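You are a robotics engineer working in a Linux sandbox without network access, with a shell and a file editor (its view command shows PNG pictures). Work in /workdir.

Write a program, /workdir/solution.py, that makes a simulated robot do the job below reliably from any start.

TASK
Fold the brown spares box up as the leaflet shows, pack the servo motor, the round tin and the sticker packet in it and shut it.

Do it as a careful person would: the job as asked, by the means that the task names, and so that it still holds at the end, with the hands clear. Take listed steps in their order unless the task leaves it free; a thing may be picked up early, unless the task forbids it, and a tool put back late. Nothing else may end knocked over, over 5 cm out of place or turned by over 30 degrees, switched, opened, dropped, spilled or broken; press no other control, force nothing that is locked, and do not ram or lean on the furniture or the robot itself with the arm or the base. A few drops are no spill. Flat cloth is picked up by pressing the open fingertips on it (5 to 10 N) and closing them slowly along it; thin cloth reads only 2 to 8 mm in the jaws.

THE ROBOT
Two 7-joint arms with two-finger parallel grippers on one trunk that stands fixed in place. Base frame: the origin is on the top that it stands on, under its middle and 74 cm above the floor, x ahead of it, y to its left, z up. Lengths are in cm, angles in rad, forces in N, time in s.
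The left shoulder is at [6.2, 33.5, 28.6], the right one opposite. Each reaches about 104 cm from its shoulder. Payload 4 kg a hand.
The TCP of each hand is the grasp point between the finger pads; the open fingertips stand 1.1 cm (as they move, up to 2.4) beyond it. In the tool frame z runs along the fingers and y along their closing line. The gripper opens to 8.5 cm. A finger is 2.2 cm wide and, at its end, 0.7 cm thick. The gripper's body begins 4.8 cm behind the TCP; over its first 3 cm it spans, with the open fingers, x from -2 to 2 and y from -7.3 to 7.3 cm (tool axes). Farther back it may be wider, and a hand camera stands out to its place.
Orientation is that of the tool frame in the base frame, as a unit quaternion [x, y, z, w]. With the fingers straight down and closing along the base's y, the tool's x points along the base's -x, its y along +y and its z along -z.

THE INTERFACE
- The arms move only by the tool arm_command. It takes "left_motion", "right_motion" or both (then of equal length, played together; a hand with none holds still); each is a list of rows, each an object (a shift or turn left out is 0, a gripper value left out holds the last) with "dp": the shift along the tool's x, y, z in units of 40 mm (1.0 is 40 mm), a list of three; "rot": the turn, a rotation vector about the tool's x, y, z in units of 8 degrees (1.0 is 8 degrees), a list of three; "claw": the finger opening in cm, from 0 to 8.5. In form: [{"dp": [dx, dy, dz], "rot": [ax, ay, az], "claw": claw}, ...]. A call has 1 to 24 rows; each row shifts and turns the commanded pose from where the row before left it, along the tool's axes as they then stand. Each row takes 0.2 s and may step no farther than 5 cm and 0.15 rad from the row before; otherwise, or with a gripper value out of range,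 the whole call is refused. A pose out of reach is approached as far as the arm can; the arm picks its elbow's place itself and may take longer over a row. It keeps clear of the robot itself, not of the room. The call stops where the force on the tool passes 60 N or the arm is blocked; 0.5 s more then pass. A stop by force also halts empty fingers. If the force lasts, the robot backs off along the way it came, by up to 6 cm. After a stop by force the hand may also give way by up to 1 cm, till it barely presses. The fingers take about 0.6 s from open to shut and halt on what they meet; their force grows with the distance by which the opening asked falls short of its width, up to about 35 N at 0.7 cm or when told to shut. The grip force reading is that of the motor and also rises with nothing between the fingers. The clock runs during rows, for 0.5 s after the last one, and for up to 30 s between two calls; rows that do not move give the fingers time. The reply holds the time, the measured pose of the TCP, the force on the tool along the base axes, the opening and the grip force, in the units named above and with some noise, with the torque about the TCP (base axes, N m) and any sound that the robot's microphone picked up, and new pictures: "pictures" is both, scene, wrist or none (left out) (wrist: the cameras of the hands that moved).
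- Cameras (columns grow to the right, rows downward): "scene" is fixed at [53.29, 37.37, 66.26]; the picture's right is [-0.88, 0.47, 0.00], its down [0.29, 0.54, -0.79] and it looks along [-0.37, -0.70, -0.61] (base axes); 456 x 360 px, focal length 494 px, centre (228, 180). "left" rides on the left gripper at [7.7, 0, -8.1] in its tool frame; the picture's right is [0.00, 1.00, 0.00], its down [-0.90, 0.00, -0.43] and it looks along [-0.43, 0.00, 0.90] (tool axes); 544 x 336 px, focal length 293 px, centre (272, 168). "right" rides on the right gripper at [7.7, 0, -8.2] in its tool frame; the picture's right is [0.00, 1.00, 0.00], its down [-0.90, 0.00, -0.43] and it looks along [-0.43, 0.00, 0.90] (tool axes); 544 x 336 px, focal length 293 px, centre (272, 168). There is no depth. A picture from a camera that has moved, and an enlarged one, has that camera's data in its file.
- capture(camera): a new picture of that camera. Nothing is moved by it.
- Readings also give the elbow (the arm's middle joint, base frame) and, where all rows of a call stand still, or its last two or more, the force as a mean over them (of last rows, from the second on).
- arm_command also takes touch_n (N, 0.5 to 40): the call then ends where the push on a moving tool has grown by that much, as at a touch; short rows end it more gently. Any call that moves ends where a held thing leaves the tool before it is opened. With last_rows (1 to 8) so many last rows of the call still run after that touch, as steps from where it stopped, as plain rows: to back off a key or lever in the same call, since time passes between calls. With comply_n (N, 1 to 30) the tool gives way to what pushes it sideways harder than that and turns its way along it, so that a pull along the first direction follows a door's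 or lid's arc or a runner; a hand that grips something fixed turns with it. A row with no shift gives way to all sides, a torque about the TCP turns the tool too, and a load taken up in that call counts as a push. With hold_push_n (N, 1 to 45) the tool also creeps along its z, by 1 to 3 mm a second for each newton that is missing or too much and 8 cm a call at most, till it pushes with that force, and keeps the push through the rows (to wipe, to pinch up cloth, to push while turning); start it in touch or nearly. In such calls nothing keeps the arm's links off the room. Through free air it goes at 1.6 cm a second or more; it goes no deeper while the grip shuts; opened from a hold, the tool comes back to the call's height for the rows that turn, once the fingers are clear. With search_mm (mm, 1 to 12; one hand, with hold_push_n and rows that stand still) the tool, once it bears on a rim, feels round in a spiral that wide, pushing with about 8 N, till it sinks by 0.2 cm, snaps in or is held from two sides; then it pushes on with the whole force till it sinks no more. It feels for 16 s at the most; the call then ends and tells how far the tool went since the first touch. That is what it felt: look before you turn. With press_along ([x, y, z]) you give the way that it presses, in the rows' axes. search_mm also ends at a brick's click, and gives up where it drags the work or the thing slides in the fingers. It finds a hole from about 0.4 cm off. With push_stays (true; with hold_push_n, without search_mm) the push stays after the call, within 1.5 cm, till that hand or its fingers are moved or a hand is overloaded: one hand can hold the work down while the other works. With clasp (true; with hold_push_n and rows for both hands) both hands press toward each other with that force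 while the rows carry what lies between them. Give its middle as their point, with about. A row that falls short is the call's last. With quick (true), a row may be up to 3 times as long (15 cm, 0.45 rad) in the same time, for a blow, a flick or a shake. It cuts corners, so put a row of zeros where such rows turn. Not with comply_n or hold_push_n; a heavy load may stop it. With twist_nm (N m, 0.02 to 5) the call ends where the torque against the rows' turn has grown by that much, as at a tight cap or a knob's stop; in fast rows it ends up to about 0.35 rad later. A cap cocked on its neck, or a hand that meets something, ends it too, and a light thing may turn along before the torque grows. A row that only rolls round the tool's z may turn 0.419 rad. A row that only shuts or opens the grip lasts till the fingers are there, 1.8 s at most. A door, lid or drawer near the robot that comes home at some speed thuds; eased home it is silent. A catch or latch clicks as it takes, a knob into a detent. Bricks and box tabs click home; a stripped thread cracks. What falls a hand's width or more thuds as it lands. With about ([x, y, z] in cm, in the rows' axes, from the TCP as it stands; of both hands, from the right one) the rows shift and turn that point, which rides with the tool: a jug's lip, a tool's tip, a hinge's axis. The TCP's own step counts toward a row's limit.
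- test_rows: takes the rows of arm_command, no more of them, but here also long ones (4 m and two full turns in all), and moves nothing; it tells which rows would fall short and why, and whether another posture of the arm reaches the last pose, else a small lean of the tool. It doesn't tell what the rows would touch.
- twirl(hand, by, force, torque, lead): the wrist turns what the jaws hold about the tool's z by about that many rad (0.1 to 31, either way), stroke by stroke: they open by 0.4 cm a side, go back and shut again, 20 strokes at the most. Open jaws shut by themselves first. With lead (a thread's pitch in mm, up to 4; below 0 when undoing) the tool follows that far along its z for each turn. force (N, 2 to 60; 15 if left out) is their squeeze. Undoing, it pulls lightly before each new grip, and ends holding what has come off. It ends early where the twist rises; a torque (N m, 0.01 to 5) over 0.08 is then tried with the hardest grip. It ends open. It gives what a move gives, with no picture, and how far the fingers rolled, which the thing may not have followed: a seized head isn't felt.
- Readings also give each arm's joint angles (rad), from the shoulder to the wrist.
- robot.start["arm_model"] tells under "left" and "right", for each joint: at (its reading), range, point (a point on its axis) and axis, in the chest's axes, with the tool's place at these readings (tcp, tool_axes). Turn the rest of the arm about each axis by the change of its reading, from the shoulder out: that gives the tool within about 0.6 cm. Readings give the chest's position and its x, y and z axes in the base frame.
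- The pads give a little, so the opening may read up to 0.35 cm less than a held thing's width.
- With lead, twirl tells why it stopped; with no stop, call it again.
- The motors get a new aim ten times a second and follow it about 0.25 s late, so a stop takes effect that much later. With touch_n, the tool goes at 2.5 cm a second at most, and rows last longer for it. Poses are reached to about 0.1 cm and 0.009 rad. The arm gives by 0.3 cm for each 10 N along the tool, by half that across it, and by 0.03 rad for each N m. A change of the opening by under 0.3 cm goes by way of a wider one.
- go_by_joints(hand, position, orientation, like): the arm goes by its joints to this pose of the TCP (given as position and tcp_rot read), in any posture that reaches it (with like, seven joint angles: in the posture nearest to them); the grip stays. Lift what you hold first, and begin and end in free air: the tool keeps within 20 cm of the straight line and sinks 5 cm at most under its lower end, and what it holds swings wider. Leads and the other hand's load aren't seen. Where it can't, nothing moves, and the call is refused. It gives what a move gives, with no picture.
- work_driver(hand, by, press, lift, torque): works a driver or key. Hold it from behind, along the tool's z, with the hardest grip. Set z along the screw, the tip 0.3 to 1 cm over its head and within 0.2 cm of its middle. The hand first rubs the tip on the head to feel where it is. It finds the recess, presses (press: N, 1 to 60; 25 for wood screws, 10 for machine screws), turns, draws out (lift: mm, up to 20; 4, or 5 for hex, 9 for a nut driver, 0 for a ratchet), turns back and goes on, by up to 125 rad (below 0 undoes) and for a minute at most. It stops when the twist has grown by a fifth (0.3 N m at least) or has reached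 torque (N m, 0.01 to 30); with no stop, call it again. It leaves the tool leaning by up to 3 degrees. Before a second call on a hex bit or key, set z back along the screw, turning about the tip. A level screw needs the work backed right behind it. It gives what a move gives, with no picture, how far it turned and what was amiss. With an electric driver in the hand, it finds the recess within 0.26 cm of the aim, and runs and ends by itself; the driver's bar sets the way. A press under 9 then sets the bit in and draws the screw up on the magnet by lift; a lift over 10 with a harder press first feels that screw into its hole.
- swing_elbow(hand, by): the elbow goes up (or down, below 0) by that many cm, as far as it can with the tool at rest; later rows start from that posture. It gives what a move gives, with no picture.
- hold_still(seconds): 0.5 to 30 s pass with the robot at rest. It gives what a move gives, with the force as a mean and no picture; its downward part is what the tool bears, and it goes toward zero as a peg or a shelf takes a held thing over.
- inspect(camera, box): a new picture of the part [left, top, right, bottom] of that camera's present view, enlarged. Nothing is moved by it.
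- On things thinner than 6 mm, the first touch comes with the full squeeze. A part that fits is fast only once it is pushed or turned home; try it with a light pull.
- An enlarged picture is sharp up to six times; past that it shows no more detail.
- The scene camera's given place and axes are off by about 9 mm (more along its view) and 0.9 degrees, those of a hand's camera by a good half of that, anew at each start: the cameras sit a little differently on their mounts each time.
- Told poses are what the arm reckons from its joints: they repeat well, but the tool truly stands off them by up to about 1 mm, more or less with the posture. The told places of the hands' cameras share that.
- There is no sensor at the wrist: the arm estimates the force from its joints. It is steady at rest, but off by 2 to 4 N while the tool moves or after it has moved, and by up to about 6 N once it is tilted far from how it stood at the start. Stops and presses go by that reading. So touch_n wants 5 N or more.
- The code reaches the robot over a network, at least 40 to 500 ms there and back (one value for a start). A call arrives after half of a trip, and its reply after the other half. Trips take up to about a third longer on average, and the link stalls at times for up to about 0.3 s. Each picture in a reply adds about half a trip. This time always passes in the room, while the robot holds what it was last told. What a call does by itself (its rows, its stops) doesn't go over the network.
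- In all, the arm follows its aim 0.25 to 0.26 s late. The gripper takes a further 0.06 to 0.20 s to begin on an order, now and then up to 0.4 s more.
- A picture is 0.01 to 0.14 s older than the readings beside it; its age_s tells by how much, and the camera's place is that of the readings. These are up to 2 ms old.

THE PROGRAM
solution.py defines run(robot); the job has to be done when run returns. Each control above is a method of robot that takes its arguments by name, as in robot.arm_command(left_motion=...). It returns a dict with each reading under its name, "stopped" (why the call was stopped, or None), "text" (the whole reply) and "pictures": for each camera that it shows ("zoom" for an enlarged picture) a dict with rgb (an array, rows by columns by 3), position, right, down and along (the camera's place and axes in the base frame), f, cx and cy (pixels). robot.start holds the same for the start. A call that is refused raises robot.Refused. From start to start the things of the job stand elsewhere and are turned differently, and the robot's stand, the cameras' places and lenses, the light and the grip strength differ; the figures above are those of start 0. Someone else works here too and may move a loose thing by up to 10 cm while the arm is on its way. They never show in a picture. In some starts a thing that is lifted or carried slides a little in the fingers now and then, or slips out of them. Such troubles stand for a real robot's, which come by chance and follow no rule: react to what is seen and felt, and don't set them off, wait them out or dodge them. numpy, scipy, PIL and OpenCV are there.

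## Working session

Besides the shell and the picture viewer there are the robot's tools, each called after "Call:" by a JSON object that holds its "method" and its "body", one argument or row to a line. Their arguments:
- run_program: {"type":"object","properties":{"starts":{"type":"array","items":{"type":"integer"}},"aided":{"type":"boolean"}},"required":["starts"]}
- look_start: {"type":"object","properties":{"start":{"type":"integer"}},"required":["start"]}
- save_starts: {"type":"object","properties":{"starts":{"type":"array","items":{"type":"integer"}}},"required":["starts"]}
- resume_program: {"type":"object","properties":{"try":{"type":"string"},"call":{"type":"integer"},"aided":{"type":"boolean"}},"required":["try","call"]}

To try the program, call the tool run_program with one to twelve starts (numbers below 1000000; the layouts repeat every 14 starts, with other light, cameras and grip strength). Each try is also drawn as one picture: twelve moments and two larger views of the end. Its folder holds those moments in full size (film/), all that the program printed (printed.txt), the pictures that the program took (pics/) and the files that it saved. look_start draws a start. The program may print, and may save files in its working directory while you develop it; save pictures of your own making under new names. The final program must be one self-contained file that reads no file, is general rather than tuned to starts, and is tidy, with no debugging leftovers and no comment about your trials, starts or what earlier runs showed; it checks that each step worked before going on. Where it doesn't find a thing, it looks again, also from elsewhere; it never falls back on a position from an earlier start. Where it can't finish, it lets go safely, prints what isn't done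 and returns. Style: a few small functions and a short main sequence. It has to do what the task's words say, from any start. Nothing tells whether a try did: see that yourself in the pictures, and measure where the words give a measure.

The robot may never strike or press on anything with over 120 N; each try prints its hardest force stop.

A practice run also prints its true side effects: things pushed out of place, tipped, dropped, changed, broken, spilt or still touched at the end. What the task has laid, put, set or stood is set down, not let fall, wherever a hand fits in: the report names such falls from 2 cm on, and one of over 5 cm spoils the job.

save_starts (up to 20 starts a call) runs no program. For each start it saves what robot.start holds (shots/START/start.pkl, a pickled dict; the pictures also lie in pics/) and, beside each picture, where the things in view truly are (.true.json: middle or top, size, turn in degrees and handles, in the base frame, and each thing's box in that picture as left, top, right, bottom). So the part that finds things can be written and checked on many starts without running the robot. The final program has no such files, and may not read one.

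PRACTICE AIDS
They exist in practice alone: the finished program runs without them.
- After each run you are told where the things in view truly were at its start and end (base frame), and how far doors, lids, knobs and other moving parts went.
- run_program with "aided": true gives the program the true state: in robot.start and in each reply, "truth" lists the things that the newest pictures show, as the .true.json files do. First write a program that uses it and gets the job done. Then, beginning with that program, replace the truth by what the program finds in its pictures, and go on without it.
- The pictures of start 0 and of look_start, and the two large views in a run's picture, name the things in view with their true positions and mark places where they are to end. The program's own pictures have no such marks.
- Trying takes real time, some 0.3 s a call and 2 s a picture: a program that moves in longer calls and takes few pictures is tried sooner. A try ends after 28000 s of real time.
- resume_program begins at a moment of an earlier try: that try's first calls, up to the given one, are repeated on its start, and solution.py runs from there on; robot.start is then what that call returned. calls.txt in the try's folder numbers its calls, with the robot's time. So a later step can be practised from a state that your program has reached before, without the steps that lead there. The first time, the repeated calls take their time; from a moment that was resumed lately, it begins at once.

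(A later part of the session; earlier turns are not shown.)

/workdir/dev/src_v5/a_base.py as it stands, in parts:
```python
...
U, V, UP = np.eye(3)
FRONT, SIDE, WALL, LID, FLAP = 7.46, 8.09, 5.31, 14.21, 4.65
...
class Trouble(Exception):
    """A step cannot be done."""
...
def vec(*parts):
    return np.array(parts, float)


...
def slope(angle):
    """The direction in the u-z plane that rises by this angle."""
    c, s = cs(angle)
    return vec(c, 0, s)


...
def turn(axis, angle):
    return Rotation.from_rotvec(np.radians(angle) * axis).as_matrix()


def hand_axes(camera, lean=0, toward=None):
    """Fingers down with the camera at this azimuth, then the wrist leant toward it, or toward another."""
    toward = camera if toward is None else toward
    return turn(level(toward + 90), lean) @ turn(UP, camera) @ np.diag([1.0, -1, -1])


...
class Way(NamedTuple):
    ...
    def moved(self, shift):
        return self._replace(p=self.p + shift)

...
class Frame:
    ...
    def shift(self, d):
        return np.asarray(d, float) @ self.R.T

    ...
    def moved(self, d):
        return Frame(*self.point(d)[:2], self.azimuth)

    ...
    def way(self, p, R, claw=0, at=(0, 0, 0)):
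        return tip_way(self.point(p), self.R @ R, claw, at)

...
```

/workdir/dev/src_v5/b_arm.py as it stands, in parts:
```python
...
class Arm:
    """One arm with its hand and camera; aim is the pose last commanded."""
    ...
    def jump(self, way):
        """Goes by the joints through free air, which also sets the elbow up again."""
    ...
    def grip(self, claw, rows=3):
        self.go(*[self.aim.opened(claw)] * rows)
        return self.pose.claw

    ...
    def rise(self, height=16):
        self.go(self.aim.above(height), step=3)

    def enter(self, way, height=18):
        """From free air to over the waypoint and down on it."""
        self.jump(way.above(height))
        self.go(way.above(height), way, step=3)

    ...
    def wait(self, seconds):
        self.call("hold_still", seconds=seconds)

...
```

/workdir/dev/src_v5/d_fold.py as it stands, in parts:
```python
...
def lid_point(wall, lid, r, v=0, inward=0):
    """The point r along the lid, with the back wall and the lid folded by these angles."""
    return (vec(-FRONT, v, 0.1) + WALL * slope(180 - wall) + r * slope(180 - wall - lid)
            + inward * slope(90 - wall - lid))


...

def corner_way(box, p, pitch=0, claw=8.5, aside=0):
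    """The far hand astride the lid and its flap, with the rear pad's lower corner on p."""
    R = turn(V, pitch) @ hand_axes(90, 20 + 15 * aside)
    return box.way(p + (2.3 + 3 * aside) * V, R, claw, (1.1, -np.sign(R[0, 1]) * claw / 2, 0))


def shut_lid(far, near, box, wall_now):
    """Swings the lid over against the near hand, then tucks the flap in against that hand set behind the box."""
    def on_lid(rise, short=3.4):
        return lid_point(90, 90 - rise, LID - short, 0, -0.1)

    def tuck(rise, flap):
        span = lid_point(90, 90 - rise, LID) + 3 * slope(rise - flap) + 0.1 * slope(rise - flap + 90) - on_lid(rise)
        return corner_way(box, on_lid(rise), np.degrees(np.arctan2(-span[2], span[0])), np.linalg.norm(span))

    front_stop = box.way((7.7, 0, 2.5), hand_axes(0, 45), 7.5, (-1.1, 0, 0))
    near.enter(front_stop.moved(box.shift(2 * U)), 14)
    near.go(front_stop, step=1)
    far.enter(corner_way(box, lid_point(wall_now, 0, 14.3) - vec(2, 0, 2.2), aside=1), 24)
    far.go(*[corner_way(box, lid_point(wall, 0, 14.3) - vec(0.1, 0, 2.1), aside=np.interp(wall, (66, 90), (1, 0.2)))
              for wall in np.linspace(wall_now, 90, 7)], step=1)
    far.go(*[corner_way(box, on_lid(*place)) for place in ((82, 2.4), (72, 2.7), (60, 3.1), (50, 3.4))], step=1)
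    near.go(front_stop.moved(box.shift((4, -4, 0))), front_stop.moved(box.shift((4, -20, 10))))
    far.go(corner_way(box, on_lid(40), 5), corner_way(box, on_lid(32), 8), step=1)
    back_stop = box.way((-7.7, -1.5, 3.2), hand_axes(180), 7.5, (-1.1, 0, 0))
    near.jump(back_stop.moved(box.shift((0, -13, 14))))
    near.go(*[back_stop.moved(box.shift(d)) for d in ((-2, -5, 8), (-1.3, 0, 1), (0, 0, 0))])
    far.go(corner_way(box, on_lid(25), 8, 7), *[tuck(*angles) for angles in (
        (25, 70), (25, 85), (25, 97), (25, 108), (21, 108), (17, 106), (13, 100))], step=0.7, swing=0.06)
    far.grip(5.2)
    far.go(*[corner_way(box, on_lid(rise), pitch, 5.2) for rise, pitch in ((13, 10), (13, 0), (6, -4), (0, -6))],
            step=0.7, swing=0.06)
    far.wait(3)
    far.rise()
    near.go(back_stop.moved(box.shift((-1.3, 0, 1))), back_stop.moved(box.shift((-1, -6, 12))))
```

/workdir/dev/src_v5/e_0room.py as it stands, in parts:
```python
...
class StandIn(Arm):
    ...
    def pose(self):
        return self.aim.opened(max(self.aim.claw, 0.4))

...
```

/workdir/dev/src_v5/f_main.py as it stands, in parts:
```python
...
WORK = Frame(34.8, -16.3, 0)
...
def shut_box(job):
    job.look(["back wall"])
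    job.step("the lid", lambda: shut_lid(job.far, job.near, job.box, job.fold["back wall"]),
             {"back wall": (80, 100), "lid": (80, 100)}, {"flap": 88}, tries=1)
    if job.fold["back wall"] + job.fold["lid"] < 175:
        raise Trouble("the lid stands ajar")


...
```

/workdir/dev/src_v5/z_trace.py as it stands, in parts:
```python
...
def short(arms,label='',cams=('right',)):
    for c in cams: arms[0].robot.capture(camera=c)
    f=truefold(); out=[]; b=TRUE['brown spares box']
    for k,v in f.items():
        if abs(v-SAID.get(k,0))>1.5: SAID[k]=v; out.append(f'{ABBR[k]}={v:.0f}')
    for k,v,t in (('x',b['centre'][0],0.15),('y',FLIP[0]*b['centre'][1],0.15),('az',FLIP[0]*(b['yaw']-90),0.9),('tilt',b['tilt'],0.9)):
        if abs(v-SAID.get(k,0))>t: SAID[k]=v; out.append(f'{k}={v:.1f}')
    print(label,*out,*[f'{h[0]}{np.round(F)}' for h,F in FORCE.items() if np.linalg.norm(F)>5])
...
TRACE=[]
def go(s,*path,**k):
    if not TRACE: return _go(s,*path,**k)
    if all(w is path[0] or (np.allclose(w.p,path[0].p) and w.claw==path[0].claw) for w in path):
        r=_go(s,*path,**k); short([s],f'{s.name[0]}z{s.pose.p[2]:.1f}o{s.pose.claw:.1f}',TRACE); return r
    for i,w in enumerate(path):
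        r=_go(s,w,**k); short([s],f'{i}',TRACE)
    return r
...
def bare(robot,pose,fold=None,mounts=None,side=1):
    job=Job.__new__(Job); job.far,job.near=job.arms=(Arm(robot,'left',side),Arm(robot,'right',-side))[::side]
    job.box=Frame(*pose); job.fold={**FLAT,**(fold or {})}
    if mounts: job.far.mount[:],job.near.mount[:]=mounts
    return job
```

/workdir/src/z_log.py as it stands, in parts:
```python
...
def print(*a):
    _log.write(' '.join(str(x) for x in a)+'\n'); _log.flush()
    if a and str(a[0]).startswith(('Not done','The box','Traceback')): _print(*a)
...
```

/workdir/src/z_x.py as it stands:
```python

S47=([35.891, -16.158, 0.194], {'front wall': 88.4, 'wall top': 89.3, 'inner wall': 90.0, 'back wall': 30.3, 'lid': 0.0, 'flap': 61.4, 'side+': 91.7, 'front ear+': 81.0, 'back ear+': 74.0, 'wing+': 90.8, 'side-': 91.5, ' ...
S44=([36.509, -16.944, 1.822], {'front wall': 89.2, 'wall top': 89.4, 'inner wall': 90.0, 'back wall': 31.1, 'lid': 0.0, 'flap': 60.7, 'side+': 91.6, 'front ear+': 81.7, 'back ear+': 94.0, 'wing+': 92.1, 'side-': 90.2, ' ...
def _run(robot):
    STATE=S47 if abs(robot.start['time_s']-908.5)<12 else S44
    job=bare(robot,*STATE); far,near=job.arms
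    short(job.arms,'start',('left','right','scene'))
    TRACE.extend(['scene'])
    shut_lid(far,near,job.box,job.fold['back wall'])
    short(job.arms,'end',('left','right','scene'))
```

Call:
{"method": "resume_program", "body": {
  "try": "070_start47",
  "call": 370,
  "aided": true
}}

```text
start 47: the program ran to its end; ended at 987 s after 91 calls; force stops 0; side effects: none; picture: runs/071_start47/film.png
truly, at the start (base frame, cm): brown spares box middle [26.9, -21.1, 0.1], turned 82.0 degrees; servo motor middle [38.7, -40.2, 1.0], turned 166.0 degrees; brown spares box inside top [26.7, -21.1, 0.2], turned 82.0 degrees; sticker packet middle [21.2, -39.7, 0.9], turned 115.0 degrees; brown spares box right front ear middle [38.4, -11.8, 0.1], turned to -0.0 degrees (shut 90.0, open 0.0); brown spares box inner wall middle [42.6, -23.2, 0.1], turned to -0.0 degrees (shut 90.0, open 0.0); brown spares box wall top middle [39.8, -22.8, 0.1], turned to -0.0 degrees (shut 90.0, open 0.0); brown spares box front wall middle [36.9, -22.4, 0.1], turned to -0.0 degrees (shut 90.0, open 0.0); brown spares box right side middle [28.3, -10.4, 0.1], turned to -0.0 degrees (shut 90.0, open 0.0); brown spares box left front ear middle [35.5, -33.1, 0.1], turned to -0.0 degrees (shut 90.0, open 0.0); brown spares box right back ear middle [18.3, -9.1, 0.1], turned to 0.0 degrees (shut 90.0, open 0.0); brown spares box left side middle [25.4, -31.7, 0.1], turned to -0.0 degrees (shut 90.0, open 0.0); brown spares box back wall middle [16.8, -19.7, 0.1], turned to -0.0 degrees (shut 90.0, open 0.0); brown spares box left back ear middle [15.5, -30.4, 0.1], turned to 0.0 degrees (shut 90.0, open 0.0); brown spares box right lid wing middle [8.1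, -8.6, 0.1], turned to 0.0 degrees (shut 90.0, open 0.0)
truly, at the end (base frame, cm): brown spares box middle [36.4, -16.2, 0.1], turned 90.0 degrees; brown spares box wall top middle [43.7, -16.2, 5.4], turned to 90.4 degrees (shut 90.0, open 0.0); brown spares box lid middle [35.8, -16.2, 5.4], turned to 92.1 degrees (shut 90.0, open 0.0); brown spares box lid flap middle [43.0, -16.2, 3.2], turned to 87.7 degrees (shut 90.0, open 0.0); brown spares box inner wall middle [43.4, -16.2, 2.8], turned to 88.8 degrees (shut 90.0, open 0.0); brown spares box front wall middle [43.9, -16.2, 2.8], turned to 89.5 degrees (shut 90.0, open 0.0); brown spares box right lid wing middle [36.2, -8.5, 3.4], turned to 92.0 degrees (shut 90.0, open 0.0); brown spares box left front ear middle [43.6, -21.4, 2.7], turned to 89.6 degrees (shut 90.0, open 0.0); brown spares box right side middle [36.4, -8.1, 2.8], turned to 90.0 degrees (shut 90.0, open 0.0); brown spares box back wall middle [28.8, -16.2, 2.8], turned to 87.7 degrees (shut 90.0, open 0.0); brown spares box left lid wing middle [36.2, -23.7, 3.4], turned to 96.2 degrees (shut 90.0, open 0.0); brown spares box left side middle [36.4, -24.3, 2.8], turned to 89.8 degrees (shut 90.0, open 0.0); leaflet middle [-15.0, -21.5, 13.8], turned 91.0 degrees
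truly, parts that move: brown spares box right front ear turns from 90 (shut) to 0 (open) degrees: -0 at the start, -19.1 to 158.9 on the way, 89.6 at the end; brown spares box inner wall turns from 90 (shut) to 0 (open) degrees: -0 at the start, -0.1 to 132.5 on the way, 88.8 at the end; brown spares box wall top turns from 90 (shut) to 0 (open) degrees: -0 at the start, -0.1 to 91.4 on the way, 90.4 at the end; brown spares box front wall turns from 90 (shut) to 0 (open) degrees: -0 at the start, -0.1 to 90.5 on the way, 89.5 at the end; brown spares box right side turns from 90 (shut) to 0 (open) degrees: -0 at the start, -0 to 145.9 on the way, 90 at the end; brown spares box left front ear turns from 90 (shut) to 0 (open) degrees: -0 at the start, -20.1 to 157.7 on the way, 89.6 at the end; brown spares box right back ear turns from 90 (shut) to 0 (open) degrees: 0 at the start, -19 to 160.7 on the way, 89.7 at the end; brown spares box left side turns from 90 (shut) to 0 (open) degrees: -0 at the start, -0 to 146.3 on the way, 89.8 at the end
```

```bash
cd /workdir; cat runs/071_start47/log.txt | cut -c1-150
```

```text
start S+=90 S-=90 FE+=90 FE-=90 BE+=94 BE-=93 WT=91 IW=89 BW=29 LID=2 W+=92 W-=96 FL=59 x=36.0 y=-16.2
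0 FW=90
1
rz2.7o7.5
0
1
0 FL=68
1 BW=38 FL=59 az=1.0
2 BW=46 LID=4 az=0.0
3 BW=55 LID=6
4 BW=64 LID=7
5 BW=74
6 BW=83 LID=10 az=1.0
0 BW=88
1 BW=90 LID=16
2 LID=28
3 LID=38
0
1
0 LID=47 x=36.2 y=-16.4 az=0.0
1 LID=55
0
1
2
0 LID=62 l[-1. -2.  5.]
1 LID=54 FL=74 l[-1. -1. 15.]
2 FL=86 l[-1. -1. 15.]
3 FL=93 az=-1.0 l[-1. -0. 15.]
4 LID=64 FL=127 x=36.4 az=0.0
[65] lost
5 BW=87 LID=71 FL=103 x=36.1
6 BE+=91 BE-=91 LID=76 FL=99
7 LID=79 FL=94
lz8.9o5.2 x=36.3 l[-1. -3.  5.]
0 y=-16.2
1
2 BE+=90 BE-=90 LID=86 FL=92
3 LID=92 FL=88
lz16.0o5.2
0
1
end
```

```bash
cd /workdir; ls runs/071_start47/pics | grep png | tail -42 | tr '\n' ' '; tail -45 runs/071_start47/calls.txt | tr '\n' ';'
```

```text
427_scene.png 429_scene.png 431_scene.png 434_scene.png 436_scene.png 438_scene.png 440_scene.png 442_scene.png 444_scene.png 446_scene.png 448_scene.png 450_scene.png 452_scene.png 454_scene.png 456_scene.png 458_scene.png 460_scene.png 462_scene.png 464_scene.png 466_scene.png 469_scene.png 471_scene.png 473_scene.png 475_scene.png 477_scene.png 479_scene.png 481_scene.png 483_scene.png 486_scene.png 488_scene.png 490_scene.png 492_scene.png 494_scene.png 496_scene.png 498_scene.png 500_scene.png 503_scene.png 505_scene.png 507_scene.png 508_left.png 509_right.png 510_scene.png 417 945.4 s capture;418 954.7 s go_by_joints;419 956.6 s arm_command;420 956.6 s capture;421 958.3 s arm_command;422 958.3 s capture;423 959.1 s arm_command;424 959.2 s capture;425 960.5 s arm_command;426 960.6 s capture;427 961.8 s arm_command;428 961.9 s capture;429 963.4 s arm_command;430 963.4 s capture;431 965.0 s arm_command;432 965.0 s capture;433 966.5 s arm_command;434 966.6 s capture;435 967.4 s arm_command;436 968.4 s arm_command;437 968.4 s capture;438 970.0 s arm_command;439 970.0 s capture;440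 971.0 s arm_command;441 971.1 s capture;442 972.7 s arm_command;443 972.8 s capture;444 974.8 s arm_command;445 974.8 s capture;446 976.1 s arm_command;447 976.2 s capture;448 977.2 s arm_command;449 977.3 s capture;450 978.3 s arm_command;451 978.4 s capture;452 982.0 s hold_still;453 983.1 s arm_command;454 983.2 s capture;455 984.0 s arm_command;456 984.1 s capture;457 986.1 s arm_command;458 986.2 s capture;459 986.3 s capture;460 986.4 s capture;461 986.5 s capture;
```

```bash
cd /workdir; python3 - <<'EOF'
import cv2,numpy as np
ims=[]
for n in (471,473,475,477,479,481,483,486,488,490):
    i=cv2.imread(f'runs/071_start47/pics/{n}_scene.png')[150:320,130:300]
    i=cv2.resize(i,None,fx=2,fy=2,interpolation=cv2.INTER_CUBIC); cv2.putText(i,str(n),(4,14),0,0.5,(0,255,255),1); ims.append(i)
cv2.imwrite('pics/m.png',np.vstack([np.hstack(ims[:5]),np.hstack(ims[5:])]))
EOF
```

```text
(no output)
```

View /workdir/pics/m.png

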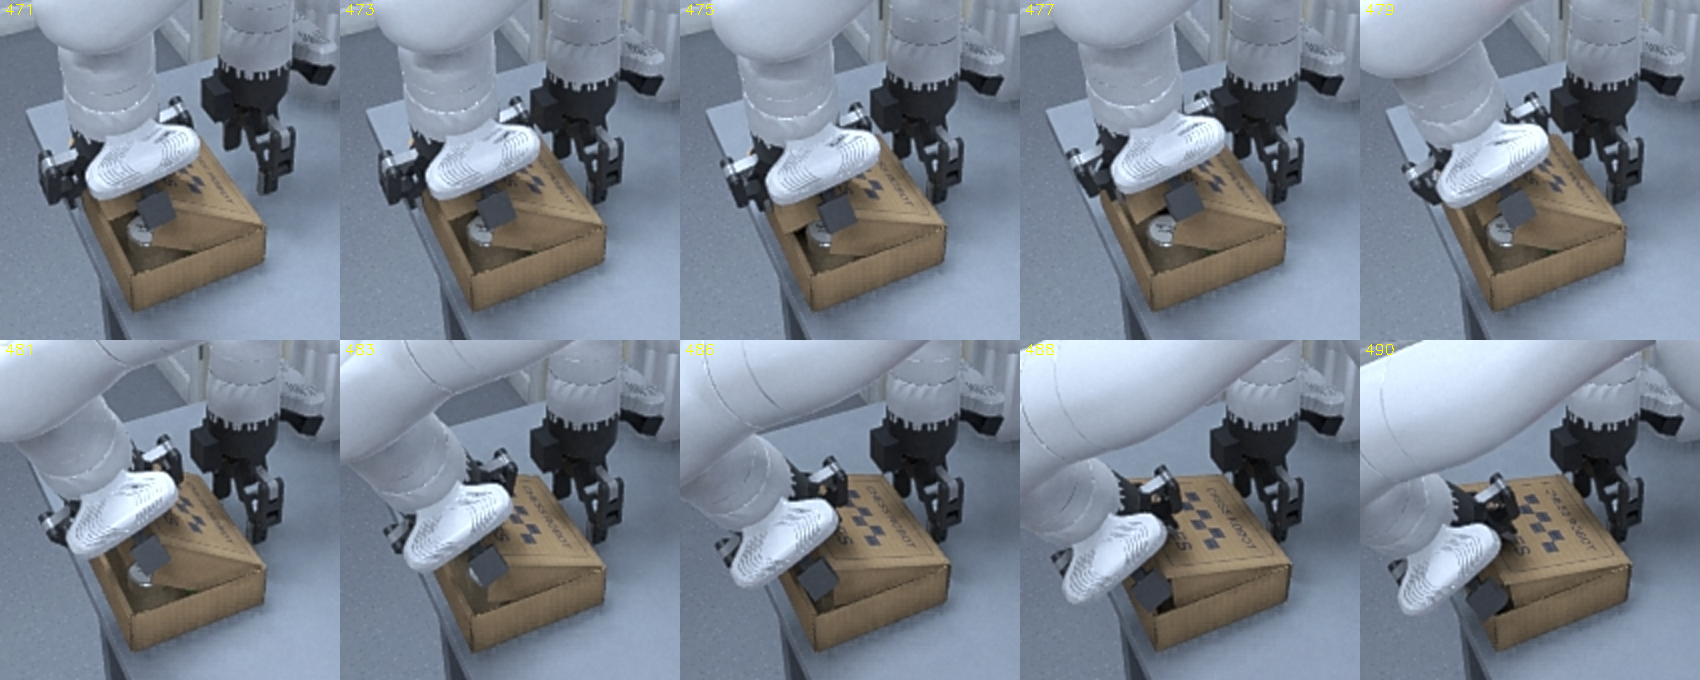

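```bash
cd /workdir; python3 - <<'EOF'
import re
s=open('src/z_trace.py').read()
s=s.replace("short([s],f'{i}',TRACE)","short([s],f'{i} o{s.pose.claw:.1f}/{w.claw:.1f} e{s.pose.p-w.p}',TRACE)")
open('src/z_trace.py','w').write(s)
s=open('src/z_x.py').read()
s=s[:s.index('def _run')]+'''
_r=Arm.run
def run_(s,ways,**o):
    r=_r(s,ways,**o)
    if s.name=='left': short([s],f'{COUNT[0]} n{len(ways)} o{s.pose.claw:.1f}/{ways[-1].claw:.1f} e{s.pose.p-ways[-1].p} {r and r[:40]}',('left',))
    return r
def _run(robot):
    STATE=S47 if abs(robot.start['time_s']-908.5)<12 else S44
    job=bare(robot,*STATE); far,near=job.arms
    short(job.arms,'start',('left','right','scene'))
    Arm.run=run_
    shut_lid(far,near,job.box,job.fold['back wall'])
    short(job.arms,'end',('left','right','scene'))
'''
open('src/z_x.py','w').write(s)
EOF
dev/mk.sh src/[a-f]_*.py src/z_log.py src/z_trace.py src/z_x.py
```

```text
(no output)
```

Call:
{"method": "resume_program", "body": {
  "try": "070_start47",
  "call": 370,
  "aided": true
}}

```text
start 47: the program ran to its end; ended at 967 s after 37 calls; force stops 0; side effects: spares flap is still touched; picture: runs/072_start47/film.png
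truly, at the start (base frame, cm): brown spares box middle [26.9, -21.1, 0.1], turned 82.0 degrees; servo motor middle [38.7, -40.2, 1.0], turned 166.0 degrees; brown spares box inside top [26.7, -21.1, 0.2], turned 82.0 degrees; sticker packet middle [21.2, -39.7, 0.9], turned 115.0 degrees; brown spares box right front ear middle [38.4, -11.8, 0.1], turned to -0.0 degrees (shut 90.0, open 0.0); brown spares box inner wall middle [42.6, -23.2, 0.1], turned to -0.0 degrees (shut 90.0, open 0.0); brown spares box wall top middle [39.8, -22.8, 0.1], turned to -0.0 degrees (shut 90.0, open 0.0); brown spares box front wall middle [36.9, -22.4, 0.1], turned to -0.0 degrees (shut 90.0, open 0.0); brown spares box right side middle [28.3, -10.4, 0.1], turned to -0.0 degrees (shut 90.0, open 0.0); brown spares box left front ear middle [35.5, -33.1, 0.1], turned to -0.0 degrees (shut 90.0, open 0.0); brown spares box right back ear middle [18.3, -9.1, 0.1], turned to 0.0 degrees (shut 90.0, open 0.0); brown spares box left side middle [25.4, -31.7, 0.1], turned to -0.0 degrees (shut 90.0, open 0.0); brown spares box back wall middle [16.8, -19.7, 0.1], turned to -0.0 degrees (shut 90.0, open 0.0); brown spares box left back ear middle [15.5, -30.4, 0.1], turned to 0.0 degrees (shut 90.0, open 0.0); brown spares box right lid wing middle [8.1, -8.6, 0.1], turned to 0.0 degrees (shut 90.0, open 0.0)
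truly, at the end (base frame, cm): brown spares box middle [35.5, -16.1, 0.1], turned 91.0 degrees; round tin middle [38.1, -15.7, 1.2], turned 143.0 degrees; brown spares box lid flap middle [40.7, -16.0, 15.1], turned to -15.3 degrees (shut 90.0, open 0.0); brown spares box lid middle [33.4, -16.1, 9.4], turned to 61.3 degrees (shut 90.0, open 0.0); brown spares box wall top middle [42.8, -16.0, 5.4], turned to 90.4 degrees (shut 90.0, open 0.0); brown spares box right lid wing middle [34.7, -8.4, 7.9], turned to 91.3 degrees (shut 90.0, open 0.0); brown spares box left lid wing middle [35.0, -23.7, 7.9], turned to 95.4 degrees (shut 90.0, open 0.0); brown spares box inner wall middle [42.5, -16.0, 2.8], turned to 88.8 degrees (shut 90.0, open 0.0); brown spares box front wall middle [43.0, -16.0, 2.8], turned to 89.5 degrees (shut 90.0, open 0.0); brown spares box left back ear middle [28.3, -21.5, 2.7], turned to 89.3 degrees (shut 90.0, open 0.0); brown spares box right side middle [35.4, -8.0, 2.8], turned to 90.1 degrees (shut 90.0, open 0.0); brown spares box back wall middle [27.8, -16.2, 2.7], turned to 84.3 degrees (shut 90.0, open 0.0); brown spares box left side middle [35.6, -24.2, 2.8], turned to 89.8 degrees (shut 90.0, open 0.0); leaflet middle [-15.0, -21.5, 13.8], turned 91.0 degrees
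truly, parts that move: brown spares box right front ear turns from 90 (shut) to 0 (open) degrees: -0 at the start, -0 to 89.6 on the way, 89.6 at the end; brown spares box inner wall turns from 90 (shut) to 0 (open) degrees: -0 at the start, -0 to 88.8 on the way, 88.8 at the end; brown spares box wall top turns from 90 (shut) to 0 (open) degrees: -0 at the start, -0 to 90.6 on the way, 90.4 at the end; brown spares box front wall turns from 90 (shut) to 0 (open) degrees: -0 at the start, -0 to 89.5 on the way, 89.5 at the end; brown spares box right side turns from 90 (shut) to 0 (open) degrees: -0 at the start, -0 to 90.1 on the way, 90.1 at the end; brown spares box left front ear turns from 90 (shut) to 0 (open) degrees: -0 at the start, -0 to -0 on the way, -0 at the end; brown spares box right back ear turns from 90 (shut) to 0 (open) degrees: 0 at the start, 0 to 93.9 on the way, 89.5 at the end; brown spares box left side turns from 90 (shut) to 0 (open) degrees: -0 at the start, -0 to 89.8 on the way, 89.8 at the end
```

```bash
cd /workdir; cat runs/072_start47/log.txt | cut -c1-170
```

```text
start S+=90 S-=90 BE+=94 BE-=93 WT=91 IW=89 BW=29 LID=2 W+=92 W-=96 FL=59 x=36.0 y=-16.2
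10 n6 o8.5/8.5 e[-0.1 -0.1  0. ] None FW=90
12 n24 o8.5/8.5 e[-0.1 -0.  -0. ] None BW=78 LID=9 az=1.0
14 n2 o8.5/8.5 e[-0.   0.1 -0. ] None BW=83
16 n10 o8.5/8.5 e[-0.   0.1 -0. ] None BW=90 LID=38
19 n5 o8.5/8.5 e[-0.1  0.  -0.1] None LID=55 x=36.4 az=-1.0
23 n15 o5.6/4.3 e[-0.2 -0.1  1. ] None FE+=90 LID=66 FL=98 l[ 1. -4. 17.]
25 n3 o5.9/5.2 e[-0.2 -0.   0.6] None BE+=91 BE-=91 BW=86 LID=71 FL=93 l[ 1. -2. 11.]
[27] lost
27 n14 o5.2/5.2 e[1.1 0.4 1.1] stopped in row 14 (left hand): the held  BE+=90 BW=88 LID=89 FL=-35 x=35.2 y=-16.0 az=1.0
29 n1 o5.2/5.2 e[-0.  -0.1 -0. ] None BE-=90 LID=94 FL=-61 y=-16.2
32 n3 o5.2/5.2 e[-0.1 -0.  -0.1] None BW=86 LID=62 FL=-16 x=35.5
end BW=84
```

```bash
cd /workdir; python3 - <<'EOF'
s=open('src/d_fold.py').read()
i=s.index('def corner_way')
s=s[:i]+'''def on_lid(rise, short=3.4):
    """The point on the lid's outside this far short of the flap, with the lid still open by this angle."""
    return lid_point(90, 90 - rise, LID - short, 0, -0.1)


def corner_way(box, p, pitch=0, claw=8.5, aside=0):
    """The far hand astride the lid and its flap, with the rear pad's lower corner on p."""
    R = turn(V, pitch) @ hand_axes(90, 20 + 15 * aside)
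    return box.way(p + (2.3 + 3 * aside) * V, R, claw, (1.1, -np.sign(R[0, 1]) * claw / 2, 0))


def swing_lid(far, near, box, wall_now, lid_now):
    """Swings the lid most of the way over with the far hand, while the near one keeps the box from sliding."""
    front_stop = box.way((7.7, 0, 2.5), hand_axes(0, 45), 7.5, (-1.1, 0, 0))
    near.enter(front_stop.moved(box.shift(2 * U)), 14)
    near.go(front_stop, step=1)
    if lid_now < 25:
        far.enter(corner_way(box, lid_point(wall_now, 0, 14.3) - vec(2, 0, 2.2), aside=1), 24)
        far.go(*[corner_way(box, lid_point(wall, 0, 14.3) - vec(0.1, 0, 2.1), aside=np.interp(wall, (66, 90), (1, 0.2)))
                 for wall in np.linspace(wall_now, 90, 7)], step=1)
        far.go(corner_way(box, on_lid(82, 2.4)), corner_way(box, on_lid(72, 2.7)), step=1)
    else:
        far.enter(corner_way(box, on_lid(60, 3.1)), 24)
    far.go(corner_way(box, on_lid(60, 3.1)), corner_way(box, on_lid(50)), step=1)
    near.go(front_stop.moved(box.shift((4, -4, 0))), front_stop.moved(box.shift((4, -20, 10))))
    far.go(corner_way(box, on_lid(40)), corner_way(box, on_lid(32)), step=1)


def tuck_flap(arm, box):
    """The rear finger holds the lid while the front one leads the flap round its crease and down into the box."""
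    def tuck(rise, flap):
        span = lid_point(90, 90 - rise, LID) + 3 * slope(rise - flap) + 0.1 * slope(rise - flap + 90) - on_lid(rise)
        return corner_way(box, on_lid(rise), np.degrees(np.arctan2(-span[2], span[0])), np.linalg.norm(span))

    for _ in range(3):
        arm.go(corner_way(box, on_lid(25), -10), step=1, swing=0.06)
        arm.go(*[tuck(25, flap) for flap in (33, 33, 33, 55, 70, 85, 97, 108)], step=0.7, swing=0.06)
        arm.go(tuck(21, 108), tuck(17, 108), tuck(13, 99), step=0.7, swing=0.06)
        if arm.pose.claw < arm.aim.claw + 0.5 and arm.pose.p[2] < arm.aim.p[2] + 0.6:
            return
        arm.go(tuck(25, 70), corner_way(box, on_lid(32)), step=1)
    raise Trouble("the flap would not go into the box")


def shut_lid(far, near, box, fold):
    """Swings the lid over, tucks the flap in against the near hand set behind the box and presses the lid home."""
    back_stop = box.way((-7.7, -1.5, 3.2), hand_axes(180), 7.5, (-1.1, 0, 0))
    swing_lid(far, near, box, fold["back wall"], fold["lid"])
    near.jump(back_stop.moved(box.shift((0, -13, 14))))
    near.go(*[back_stop.moved(box.shift(d)) for d in ((-2, -5, 8), (-1.3, 0, 1), (0, 0, 0))])
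    tuck_flap(far, box)
    far.grip(5.2)
    far.go(*[corner_way(box, on_lid(rise), pitch, 5.2) for rise, pitch in ((13, 10), (13, 0), (6, -4), (0, -6))],
           step=0.7, swing=0.06)
    far.wait(3)
    far.rise()
    near.go(back_stop.moved(box.shift((-1.3, 0, 1))), back_stop.moved(box.shift((-1, -6, 12))))
'''
open('src/d_fold.py','w').write(s)
s=open('src/f_main.py').read()
s=s.replace('shut_lid(job.far, job.near, job.box, job.fold["back wall"])','shut_lid(job.far, job.near, job.box, job.fold)').replace('{"flap": 88}, tries=1)','{"flap": 88})')
open('src/f_main.py','w').write(s)
s=open('src/z_x.py').read()
s=s[:s.index('def _run')]+'''
def _run(robot):
    STATE=S47 if abs(robot.start['time_s']-908.5)<12 else S44
    job=bare(robot,*STATE); far,near=job.arms
    short(job.arms,'start',('left','right','scene'))
    Arm.run=run_
    global tuck_flap
    tf=tuck_flap
    def many(arm,box):
        for du in (0,0.5,-0.5,0.9):
            print('du',du)
            try: tf(arm,box.moved(du*U))
            except Trouble as t: print(t)
            arm.go(arm.aim.moved(3*UP),corner_way(box,on_lid(32)),step=1)
        tf(arm,box)
    tuck_flap=many
    shut_lid(far,near,job.box,job.fold)
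    short(job.arms,'end',('left','right','scene'))
'''
open('src/z_x.py','w').write(s)
EOF
dev/mk.sh src/[a-f]_*.py src/z_log.py src/z_trace.py src/z_x.py
```

```text
(no output)
```

Call:
{"method": "resume_program", "body": {
  "try": "070_start47",
  "call": 370,
  "aided": true
}}

```text
start 47: the program ran to its end; ended at 1025 s after 91 calls; force stops 0; side effects: none; picture: runs/073_start47/film.png
truly, at the start (base frame, cm): brown spares box middle [26.9, -21.1, 0.1], turned 82.0 degrees; servo motor middle [38.7, -40.2, 1.0], turned 166.0 degrees; brown spares box inside top [26.7, -21.1, 0.2], turned 82.0 degrees; sticker packet middle [21.2, -39.7, 0.9], turned 115.0 degrees; brown spares box right front ear middle [38.4, -11.8, 0.1], turned to -0.0 degrees (shut 90.0, open 0.0); brown spares box inner wall middle [42.6, -23.2, 0.1], turned to -0.0 degrees (shut 90.0, open 0.0); brown spares box wall top middle [39.8, -22.8, 0.1], turned to -0.0 degrees (shut 90.0, open 0.0); brown spares box front wall middle [36.9, -22.4, 0.1], turned to -0.0 degrees (shut 90.0, open 0.0); brown spares box right side middle [28.3, -10.4, 0.1], turned to -0.0 degrees (shut 90.0, open 0.0); brown spares box left front ear middle [35.5, -33.1, 0.1], turned to -0.0 degrees (shut 90.0, open 0.0); brown spares box right back ear middle [18.3, -9.1, 0.1], turned to 0.0 degrees (shut 90.0, open 0.0); brown spares box left side middle [25.4, -31.7, 0.1], turned to -0.0 degrees (shut 90.0, open 0.0); brown spares box back wall middle [16.8, -19.7, 0.1], turned to -0.0 degrees (shut 90.0, open 0.0); brown spares box left back ear middle [15.5, -30.4, 0.1], turned to 0.0 degrees (shut 90.0, open 0.0); brown spares box right lid wing middle [8.1, -8.6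, 0.1], turned to 0.0 degrees (shut 90.0, open 0.0)
truly, at the end (base frame, cm): brown spares box wall top middle [43.9, -16.0, 5.4], turned to 90.0 degrees (shut 90.0, open 0.0); brown spares box lid middle [36.0, -16.1, 5.4], turned to 92.5 degrees (shut 90.0, open 0.0); brown spares box lid flap middle [43.2, -16.1, 3.1], turned to 87.3 degrees (shut 90.0, open 0.0); brown spares box inner wall middle [43.6, -16.0, 2.8], turned to 89.2 degrees (shut 90.0, open 0.0); brown spares box front wall middle [44.1, -16.0, 2.8], turned to 89.5 degrees (shut 90.0, open 0.0); brown spares box right lid wing middle [36.4, -8.4, 3.3], turned to 91.7 degrees (shut 90.0, open 0.0); brown spares box left front ear middle [43.9, -21.2, 2.7], turned to 89.6 degrees (shut 90.0, open 0.0); brown spares box right side middle [36.6, -8.0, 2.8], turned to 90.0 degrees (shut 90.0, open 0.0); brown spares box back wall middle [29.0, -16.1, 2.8], turned to 87.8 degrees (shut 90.0, open 0.0); brown spares box left lid wing middle [36.4, -23.6, 3.3], turned to 95.7 degrees (shut 90.0, open 0.0); brown spares box left side middle [36.6, -24.2, 2.8], turned to 89.8 degrees (shut 90.0, open 0.0); leaflet middle [-15.0, -21.5, 13.8], turned 91.0 degrees
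truly, parts that move: brown spares box right front ear turns from 90 (shut) to 0 (open) degrees: -0 at the start, -0 to 89.6 on the way, 89.6 at the end; brown spares box inner wall turns from 90 (shut) to 0 (open) degrees: -0 at the start, -0 to 89.2 on the way, 89.2 at the end; brown spares box wall top turns from 90 (shut) to 0 (open) degrees: -0 at the start, -0 to 90.6 on the way, 90 at the end; brown spares box front wall turns from 90 (shut) to 0 (open) degrees: -0 at the start, -0 to 89.5 on the way, 89.5 at the end; brown spares box right side turns from 90 (shut) to 0 (open) degrees: -0 at the start, -0 to 90.1 on the way, 90 at the end; brown spares box left front ear turns from 90 (shut) to 0 (open) degrees: -0 at the start, -0 to 89.6 on the way, 89.6 at the end; brown spares box right back ear turns from 90 (shut) to 0 (open) degrees: 0 at the start, 0 to 93.9 on the way, 89.5 at the end; brown spares box left side turns from 90 (shut) to 0 (open) degrees: -0 at the start, -0 to 89.8 on the way, 89.8 at the end
```

```bash
cd /workdir; cat runs/073_start47/log.txt | cut -c1-170
```

```text
start S+=90 S-=90 BE+=94 BE-=93 WT=91 IW=89 BW=29 LID=2 W+=92 W-=96 FL=59 x=36.0 y=-16.2
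10 n6 o8.5/8.5 e[-0.1 -0.   0.1] None FW=90
12 n24 o8.5/8.5 e[-0.  -0.1 -0. ] None BW=78 LID=9 az=1.0
14 n2 o8.5/8.5 e[-0.   0.1 -0. ] None BW=83
16 n5 o8.5/8.5 e[-0.1  0.  -0. ] None BW=90 LID=16 az=0.0
18 n5 o8.5/8.5 e[ 0.   0.  -0.1] None LID=38
21 n4 o8.5/8.5 e[-0.1 -0.1 -0.1] None LID=56
du 0
25 n3 o8.5/8.5 e[-0.1 -0.   0. ] None LID=63 x=36.2
27 n16 o4.0/3.9 e[-0.   0.  -0.1] None FE+=90 BE+=92 BW=86 LID=71 FL=100 x=36.0
29 n6 o4.3/4.3 e[-0.1 -0.1  0.1] None BE-=90 LID=80 FL=94
31 n8 o8.5/8.5 e[-0.1  0.  -0.1] None BE+=90 LID=61 FL=59
du 0.5
33 n3 o8.5/8.5 e[-0.1 -0.  -0. ] None BW=89 LID=66
35 n16 o3.9/3.9 e[-0.1  0.   0. ] None BW=86 LID=71 FL=92 az=1.0
37 n6 o4.5/4.3 e[-0.3 -0.1  0.9] None LID=75 FL=88 l[-3.  2. 18.]
39 n6 o8.5/8.5 e[-0.1 -0.  -0. ] None LID=62 FL=59 az=0.0
41 n3 o8.5/8.5 e[-0.2 -0.1 -0. ] None BW=88 LID=68
43 n16 o4.0/3.9 e[-0.2  0.   0. ] None BW=86 LID=71 FL=92 az=1.0
45 n6 o4.5/4.3 e[-0.5 -0.1  0.7] None LID=76 l[-3.  2. 16.]
47 n6 o8.5/8.5 e[-0.2  0.  -0.1] None
49 n3 o8.5/8.5 e[-0.3 -0.1 -0. ] None
51 n16 o3.9/3.9 e[-0.2 -0.  -0. ] None
53 n6 o4.5/4.3 e[-0.4 -0.1  0.8] None l[-2.  3. 17.]
55 n6 o8.5/8.5 e[-0.3 -0.  -0. ] None
the flap would not go into the box
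57 n7 o8.5/8.5 e[-0.3 -0.1  0. ] None
du -0.5
59 n3 o8.5/8.5 e[-0.3 -0.1 -0.1] None
61 n16 o4.0/3.9 e[0.1 0.1 0.1] None FL=108 x=35.8 l[ 3. -1.  4.]
63 n6 o4.3/4.3 e[-0.1  0.1  0.1] None BW=88 LID=87 FL=102
65 n8 o8.5/8.5 e[-0.3  0.  -0.1] None LID=77 FL=94 x=36.1 az=0.0
du 0.9
67 n3 o8.5/8.5 e[-0.3 -0.1 -0. ] None
69 n16 o3.9/3.9 e[-0.3 -0.1 -0. ] None
71 n6 o4.3/4.3 e[-0.4 -0.1  0. ] None LID=80 l[ 1. -1.  5.]
73 n8 o8.5/8.5 e[-0.3 -0.  -0.1] None
75 n3 o8.5/8.5 e[-0.4 -0.  -0.1] None
77 n16 o4.0/3.9 e[-0.1  0.   0. ] None x=35.9 az=1.0 l[ 3. -1.  4.]
79 n6 o4.3/4.3 e[-0.4 -0.1  0.1] None LID=91 FL=89
81 n3 o5.2/5.2 e[-0.4 -0.1 -0. ] None x=36.1 l[-1. -1.  5.]
83 n14 o5.2/5.2 e[-0.5 -0.  -0.1] None x=36.6 az=0.0
86 n3 o5.2/5.2 e[-0.5 -0.  -0.1] None
end FE-=90
```

```bash
cd /workdir; python3 - <<'EOF'
s=open('src/d_fold.py').read()
old=s[s.index("    for _ in range(3):\n        arm.go(corner_way(box, on_lid(25), -10)"):s.index('    raise Trouble("the flap would not go into the box")')]
new='''    for steep in (115, 122, 129):
        arm.go(corner_way(box, on_lid(25), -10), step=1, swing=0.06)
        arm.go(*[tuck(25, flap) for flap in (33, 33, 33, 55, 70, 85, 100, steep)], step=0.7, swing=0.06)
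        arm.go(tuck(21, steep), tuck(17, steep), tuck(13, steep - 11), step=0.7, swing=0.06)
        if arm.pose.claw < arm.aim.claw + 0.5 and arm.pose.p[2] < arm.aim.p[2] + 0.5:
            return
        arm.go(tuck(25, 70), corner_way(box, on_lid(32)), step=1)
'''
s=s.replace(old,new)
open('src/d_fold.py','w').write(s)
s=open('src/z_trace.py').read()
s=s.replace("    if mounts:","    job.site,job.sites=WORK,{}\n    if mounts:")
open('src/z_trace.py','w').write(s)
s=open('src/z_x.py').read()
s=s[:s.index('def _run')]+'''
def _run(robot):
    STATE=S47 if abs(robot.start['time_s']-908.5)<12 else S44
    job=bare(robot,*STATE); far,near=job.arms
    Arm.run=run_
    global tuck_flap
    tf=tuck_flap; n=[0]
    def many(arm,box):
        n[0]+=1
        if n[0]==1: raise Trouble('test')
        tf(arm,box.moved(0.9*U))
    tuck_flap=many
    shut_box(job)
    short(job.arms,'end',('left','right','scene'))
'''
open('src/z_x.py','w').write(s)
EOF
dev/mk.sh src/[a-f]_*.py src/z_log.py src/z_trace.py src/z_x.py
```

```text
(no output)
```

Call:
{"method": "resume_program", "body": {
  "try": "070_start47",
  "call": 370,
  "aided": true
}}

```text
start 47: the program ran to its end; ended at 1109 s after 109 calls; force stops 0; side effects: none; picture: runs/074_start47/film.png
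truly, at the start (base frame, cm): brown spares box middle [26.9, -21.1, 0.1], turned 82.0 degrees; servo motor middle [38.7, -40.2, 1.0], turned 166.0 degrees; brown spares box inside top [26.7, -21.1, 0.2], turned 82.0 degrees; sticker packet middle [21.2, -39.7, 0.9], turned 115.0 degrees; brown spares box right front ear middle [38.4, -11.8, 0.1], turned to -0.0 degrees (shut 90.0, open 0.0); brown spares box inner wall middle [42.6, -23.2, 0.1], turned to -0.0 degrees (shut 90.0, open 0.0); brown spares box wall top middle [39.8, -22.8, 0.1], turned to -0.0 degrees (shut 90.0, open 0.0); brown spares box front wall middle [36.9, -22.4, 0.1], turned to -0.0 degrees (shut 90.0, open 0.0); brown spares box right side middle [28.3, -10.4, 0.1], turned to -0.0 degrees (shut 90.0, open 0.0); brown spares box left front ear middle [35.5, -33.1, 0.1], turned to -0.0 degrees (shut 90.0, open 0.0); brown spares box right back ear middle [18.3, -9.1, 0.1], turned to 0.0 degrees (shut 90.0, open 0.0); brown spares box left side middle [25.4, -31.7, 0.1], turned to -0.0 degrees (shut 90.0, open 0.0); brown spares box back wall middle [16.8, -19.7, 0.1], turned to -0.0 degrees (shut 90.0, open 0.0); brown spares box left back ear middle [15.5, -30.4, 0.1], turned to 0.0 degrees (shut 90.0, open 0.0); brown spares box right lid wing middle [8.1, -8.6, 0.1], turned to 0.0 degrees (shut 90.0, open 0.0)
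truly, at the end (base frame, cm): brown spares box middle [38.7, -14.8, 0.1], turned 87.0 degrees; servo motor middle [35.3, -17.8, 1.2], turned 177.0 degrees; brown spares box inside top [38.6, -14.8, 0.2], turned 87.0 degrees; round tin middle [41.4, -14.6, 1.2], turned 139.0 degrees; sticker packet middle [35.5, -11.5, 1.1], turned 176.0 degrees; brown spares box right lid wing middle [22.1, -6.1, 7.6], turned to 91.8 degrees (shut 90.0, open 0.0); brown spares box left lid wing middle [21.2, -21.3, 7.6], turned to 96.5 degrees (shut 90.0, open 0.0); brown spares box lid flap middle [15.5, -13.4, 12.5], turned to 58.9 degrees (shut 90.0, open 0.0); brown spares box right back ear middle [32.0, -9.1, 2.7], turned to 93.8 degrees (shut 90.0, open 0.0); brown spares box right side middle [39.2, -6.7, 2.8], turned to 90.0 degrees (shut 90.0, open 0.0); brown spares box left side middle [38.2, -22.9, 2.8], turned to 89.8 degrees (shut 90.0, open 0.0); brown spares box lid middle [20.6, -13.7, 5.8], turned to 27.1 degrees (shut 90.0, open 0.0); brown spares box left back ear middle [31.4, -19.7, 2.7], turned to 93.4 degrees (shut 90.0, open 0.0); brown spares box back wall middle [28.7, -14.2, 0.7], turned to 12.3 degrees (shut 90.0, open 0.0); brown spares box wall top middle [46.0, -15.3, 5.4], turned to 90.4 degrees (shut 90.0, open 0.0); brown spares box inner wall middle [45.7, -15.2, 2.8], turned to 88.8 degrees (shut 90.0, open 0.0)
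truly, parts that move: brown spares box right front ear turns from 90 (shut) to 0 (open) degrees: -0 at the start, -0 to 89.6 on the way, 89.6 at the end; brown spares box inner wall turns from 90 (shut) to 0 (open) degrees: -0 at the start, -0 to 88.8 on the way, 88.8 at the end; brown spares box wall top turns from 90 (shut) to 0 (open) degrees: -0 at the start, -0 to 90.6 on the way, 90.4 at the end; brown spares box front wall turns from 90 (shut) to 0 (open) degrees: -0 at the start, -0 to 89.5 on the way, 89.5 at the end; brown spares box right side turns from 90 (shut) to 0 (open) degrees: -0 at the start, -0 to 90.1 on the way, 90 at the end; brown spares box left front ear turns from 90 (shut) to 0 (open) degrees: -0 at the start, -0 to -0 on the way, -0 at the end; brown spares box right back ear turns from 90 (shut) to 0 (open) degrees: 0 at the start, 0 to 93.9 on the way, 93.8 at the end; brown spares box left side turns from 90 (shut) to 0 (open) degrees: -0 at the start, -0 to 89.8 on the way, 89.8 at the end
Traceback (most recent call last):
  File "solution.py", line 1444, in run
    try: _run(Spy(robot))
         ~~~~^^^^^^^^^^^^
  File "solution.py", line 1499, in _run
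    shut_box(job)
    ~~~~~~~~^^^^^
  File "solution.py", line 1349, in shut_box
    job.step("the lid", lambda: shut_lid(job.far, job.near, job.box, job.fold),
    ~~~~~~~~^^^^^^^^^^^^^^^^^^^^^^^^^^^^^^^^^^^^^^^^^^^^^^^^^^^^^^^^^^^^^^^^^^^
  File "solution.py", line 1241, in step
    raise trouble or Trouble(f"{name} would not fold")
<run_path>.Trouble: the lid would not fold
```

```bash
cd /workdir; cat runs/074_start47/log.txt | cut -c1-170
```

```text
6 n3 o8.5/8.5 e[ 0. -0. -0.] None S+=90 S-=90 BE+=94 BE-=93 WT=91 IW=89 BW=29 LID=2 W+=92 W-=96 FL=59 x=36.0 y=-16.2
[9] [ 36.  -16.2   0.2] q0.90 BW=30(29)
14 n6 o8.5/8.5 e[-0.  -0.1 -0. ] None FW=90
16 n24 o8.5/8.5 e[-0.1 -0.1 -0. ] None BW=78 LID=9 az=1.0
18 n2 o8.5/8.5 e[-0.   0.1 -0. ] None BW=83
20 n5 o8.5/8.5 e[-0.1  0.  -0. ] None BW=90 LID=16
22 n5 o8.5/8.5 e[-0.  -0.  -0.1] None LID=39
25 n4 o8.5/8.5 e[-0.  -0.  -0.1] None LID=57 az=0.0
[28] LETGO test
29 n3 o8.5/8.5 e[-0.1  0.   0. ] None
31 n4 o8.5/8.5 e[0.  0.1 0.1] None BW=87 LID=39
38 n3 o8.5/8.5 e[ 0.1 -0.  -0. ] None BW=43 LID=29 x=36.3
[41] [ 36.3 -16.2   0.3] q0.95 BW=41(43) LID=31(29)
46 n4 o8.5/8.5 e[ 0. -0. -0.] None
48 n3 o8.5/8.5 e[ 0.   0.  -0.1] None
51 n4 o8.5/8.5 e[ 0.   0.  -0.1] None
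55 n3 o8.5/8.5 e[0.  0.1 0. ] None BW=3 LID=58 W-=104 FL=92 x=38.7 y=-14.8 az=-3.0
57 n16 o3.6/3.6 e[0. 0. 0.] None FE+=90
59 n6 o4.1/4.1 e[-0.   0.  -0.1] None
61 n3 o5.2/5.2 e[ 0.   0.  -0.1] None
63 n15 o5.2/5.2 e[ 0. -0. -0.] None
66 n3 o5.2/5.2 e[ 0. -0. -0.] None
72 n3 o8.5/8.5 e[ 0.  -0.1 -0.1] None BW=12 LID=27 W-=97 FL=59
[75] [ 38.7 -14.8  -3.4] q0.78 BW=-5(12) LID=51(27)
[75] [ 38.7 -14.8  -3.5] q0.78 BW=-5(12) LID=51(27)
[75] [ 38.7 -14.8  -3.4] q0.93 BW=9(12) LID=31(27)
80 n4 o8.5/8.5 e[-0.1 -0.   0. ] None
82 n3 o8.5/8.5 e[-0.1  0.  -0.1] None
85 n4 o8.5/8.5 e[-0.1  0.  -0.1] None
89 n3 o8.5/8.5 e[-0.1  0.  -0. ] None
91 n16 o3.6/3.6 e[-0.1  0.  -0. ] None
93 n6 o4.1/4.1 e[-0.1  0.  -0. ] None
95 n3 o5.2/5.2 e[-0.1 -0.  -0.1] None
97 n15 o5.2/5.2 e[-0.2  0.  -0. ] None
100 n3 o5.2/5.2 e[-0.1  0.   0. ] None
106 n3 o8.5/8.5 e[ 0. -0.  0.] None
[109] [ 38.7 -14.8  -3.4] q0.78 BW=-4(12) LID=50(27)
[109] [ 38.7 -14.8  -3.4] q0.78 BW=-5(12) LID=50(27)
[109] [ 38.7 -14.8  -3.4] q0.93 BW=9(12) LID=31(27)
Traceback (most recent call last):
  File "solution.py", line 1444, in run
    try: _run(Spy(robot))
         ~~~~^^^^^^^^^^^^
  File "solution.py", line 1499, in _run
    shut_box(job)
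    ~~~~~~~~^^^^^
  File "solution.py", line 1349, in shut_box
    job.step("the lid", lambda: shut_lid(job.far, job.near, job.box, job.fold),
    ~~~~~~~~^^^^^^^^^^^^^^^^^^^^^^^^^^^^^^^^^^^^^^^^^^^^^^^^^^^^^^^^^^^^^^^^^^^
  File "solution.py", line 1241, in step
    raise trouble or Trouble(f"{name} would not fold")
<run_path>.Trouble: the lid would not fold
```

```bash
cd /workdir; python3 - <<'EOF'
s=open('src/d_fold.py').read()
old=s[s.index("def swing_lid"):s.index('    near.go(front_stop.moved(box.shift((4, -4, 0)))')]
new='''def swing_lid(far, near, box, wall_now, lid_now):
    """Swings the lid most of the way over with the far hand, while the near one keeps the box from sliding."""
    front_stop = box.way((7.7, 0, 2.5), hand_axes(0, 45), 7.5, (-1.1, 0, 0))
    near.enter(front_stop.moved(box.shift(2 * U)), 14)
    near.go(front_stop, step=1)
    path = [corner_way(box, on_lid(*place)) for place in ((82, 2.4), (72, 2.7), (60, 3.1), (50, 3.4))]
    if wall_now + lid_now < 105:
        path[:0] = [corner_way(box, lid_point(wall, lid, 14.3) - vec(0.1, 0, 2.1), aside=np.interp(wall, (66, 90), (1, 0.2)))
                    for wall, lid in np.linspace((wall_now, lid_now), (90, 0), 7)]
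    far.enter(path[0].moved(box.shift(-2 * U)), 24)
    far.go(*path, step=1)
'''
s=s.replace(old,new)
open('src/d_fold.py','w').write(s)
EOF
dev/mk.sh src/[a-f]_*.py src/z_log.py src/z_trace.py src/z_x.py
```

```text
(no output)
```

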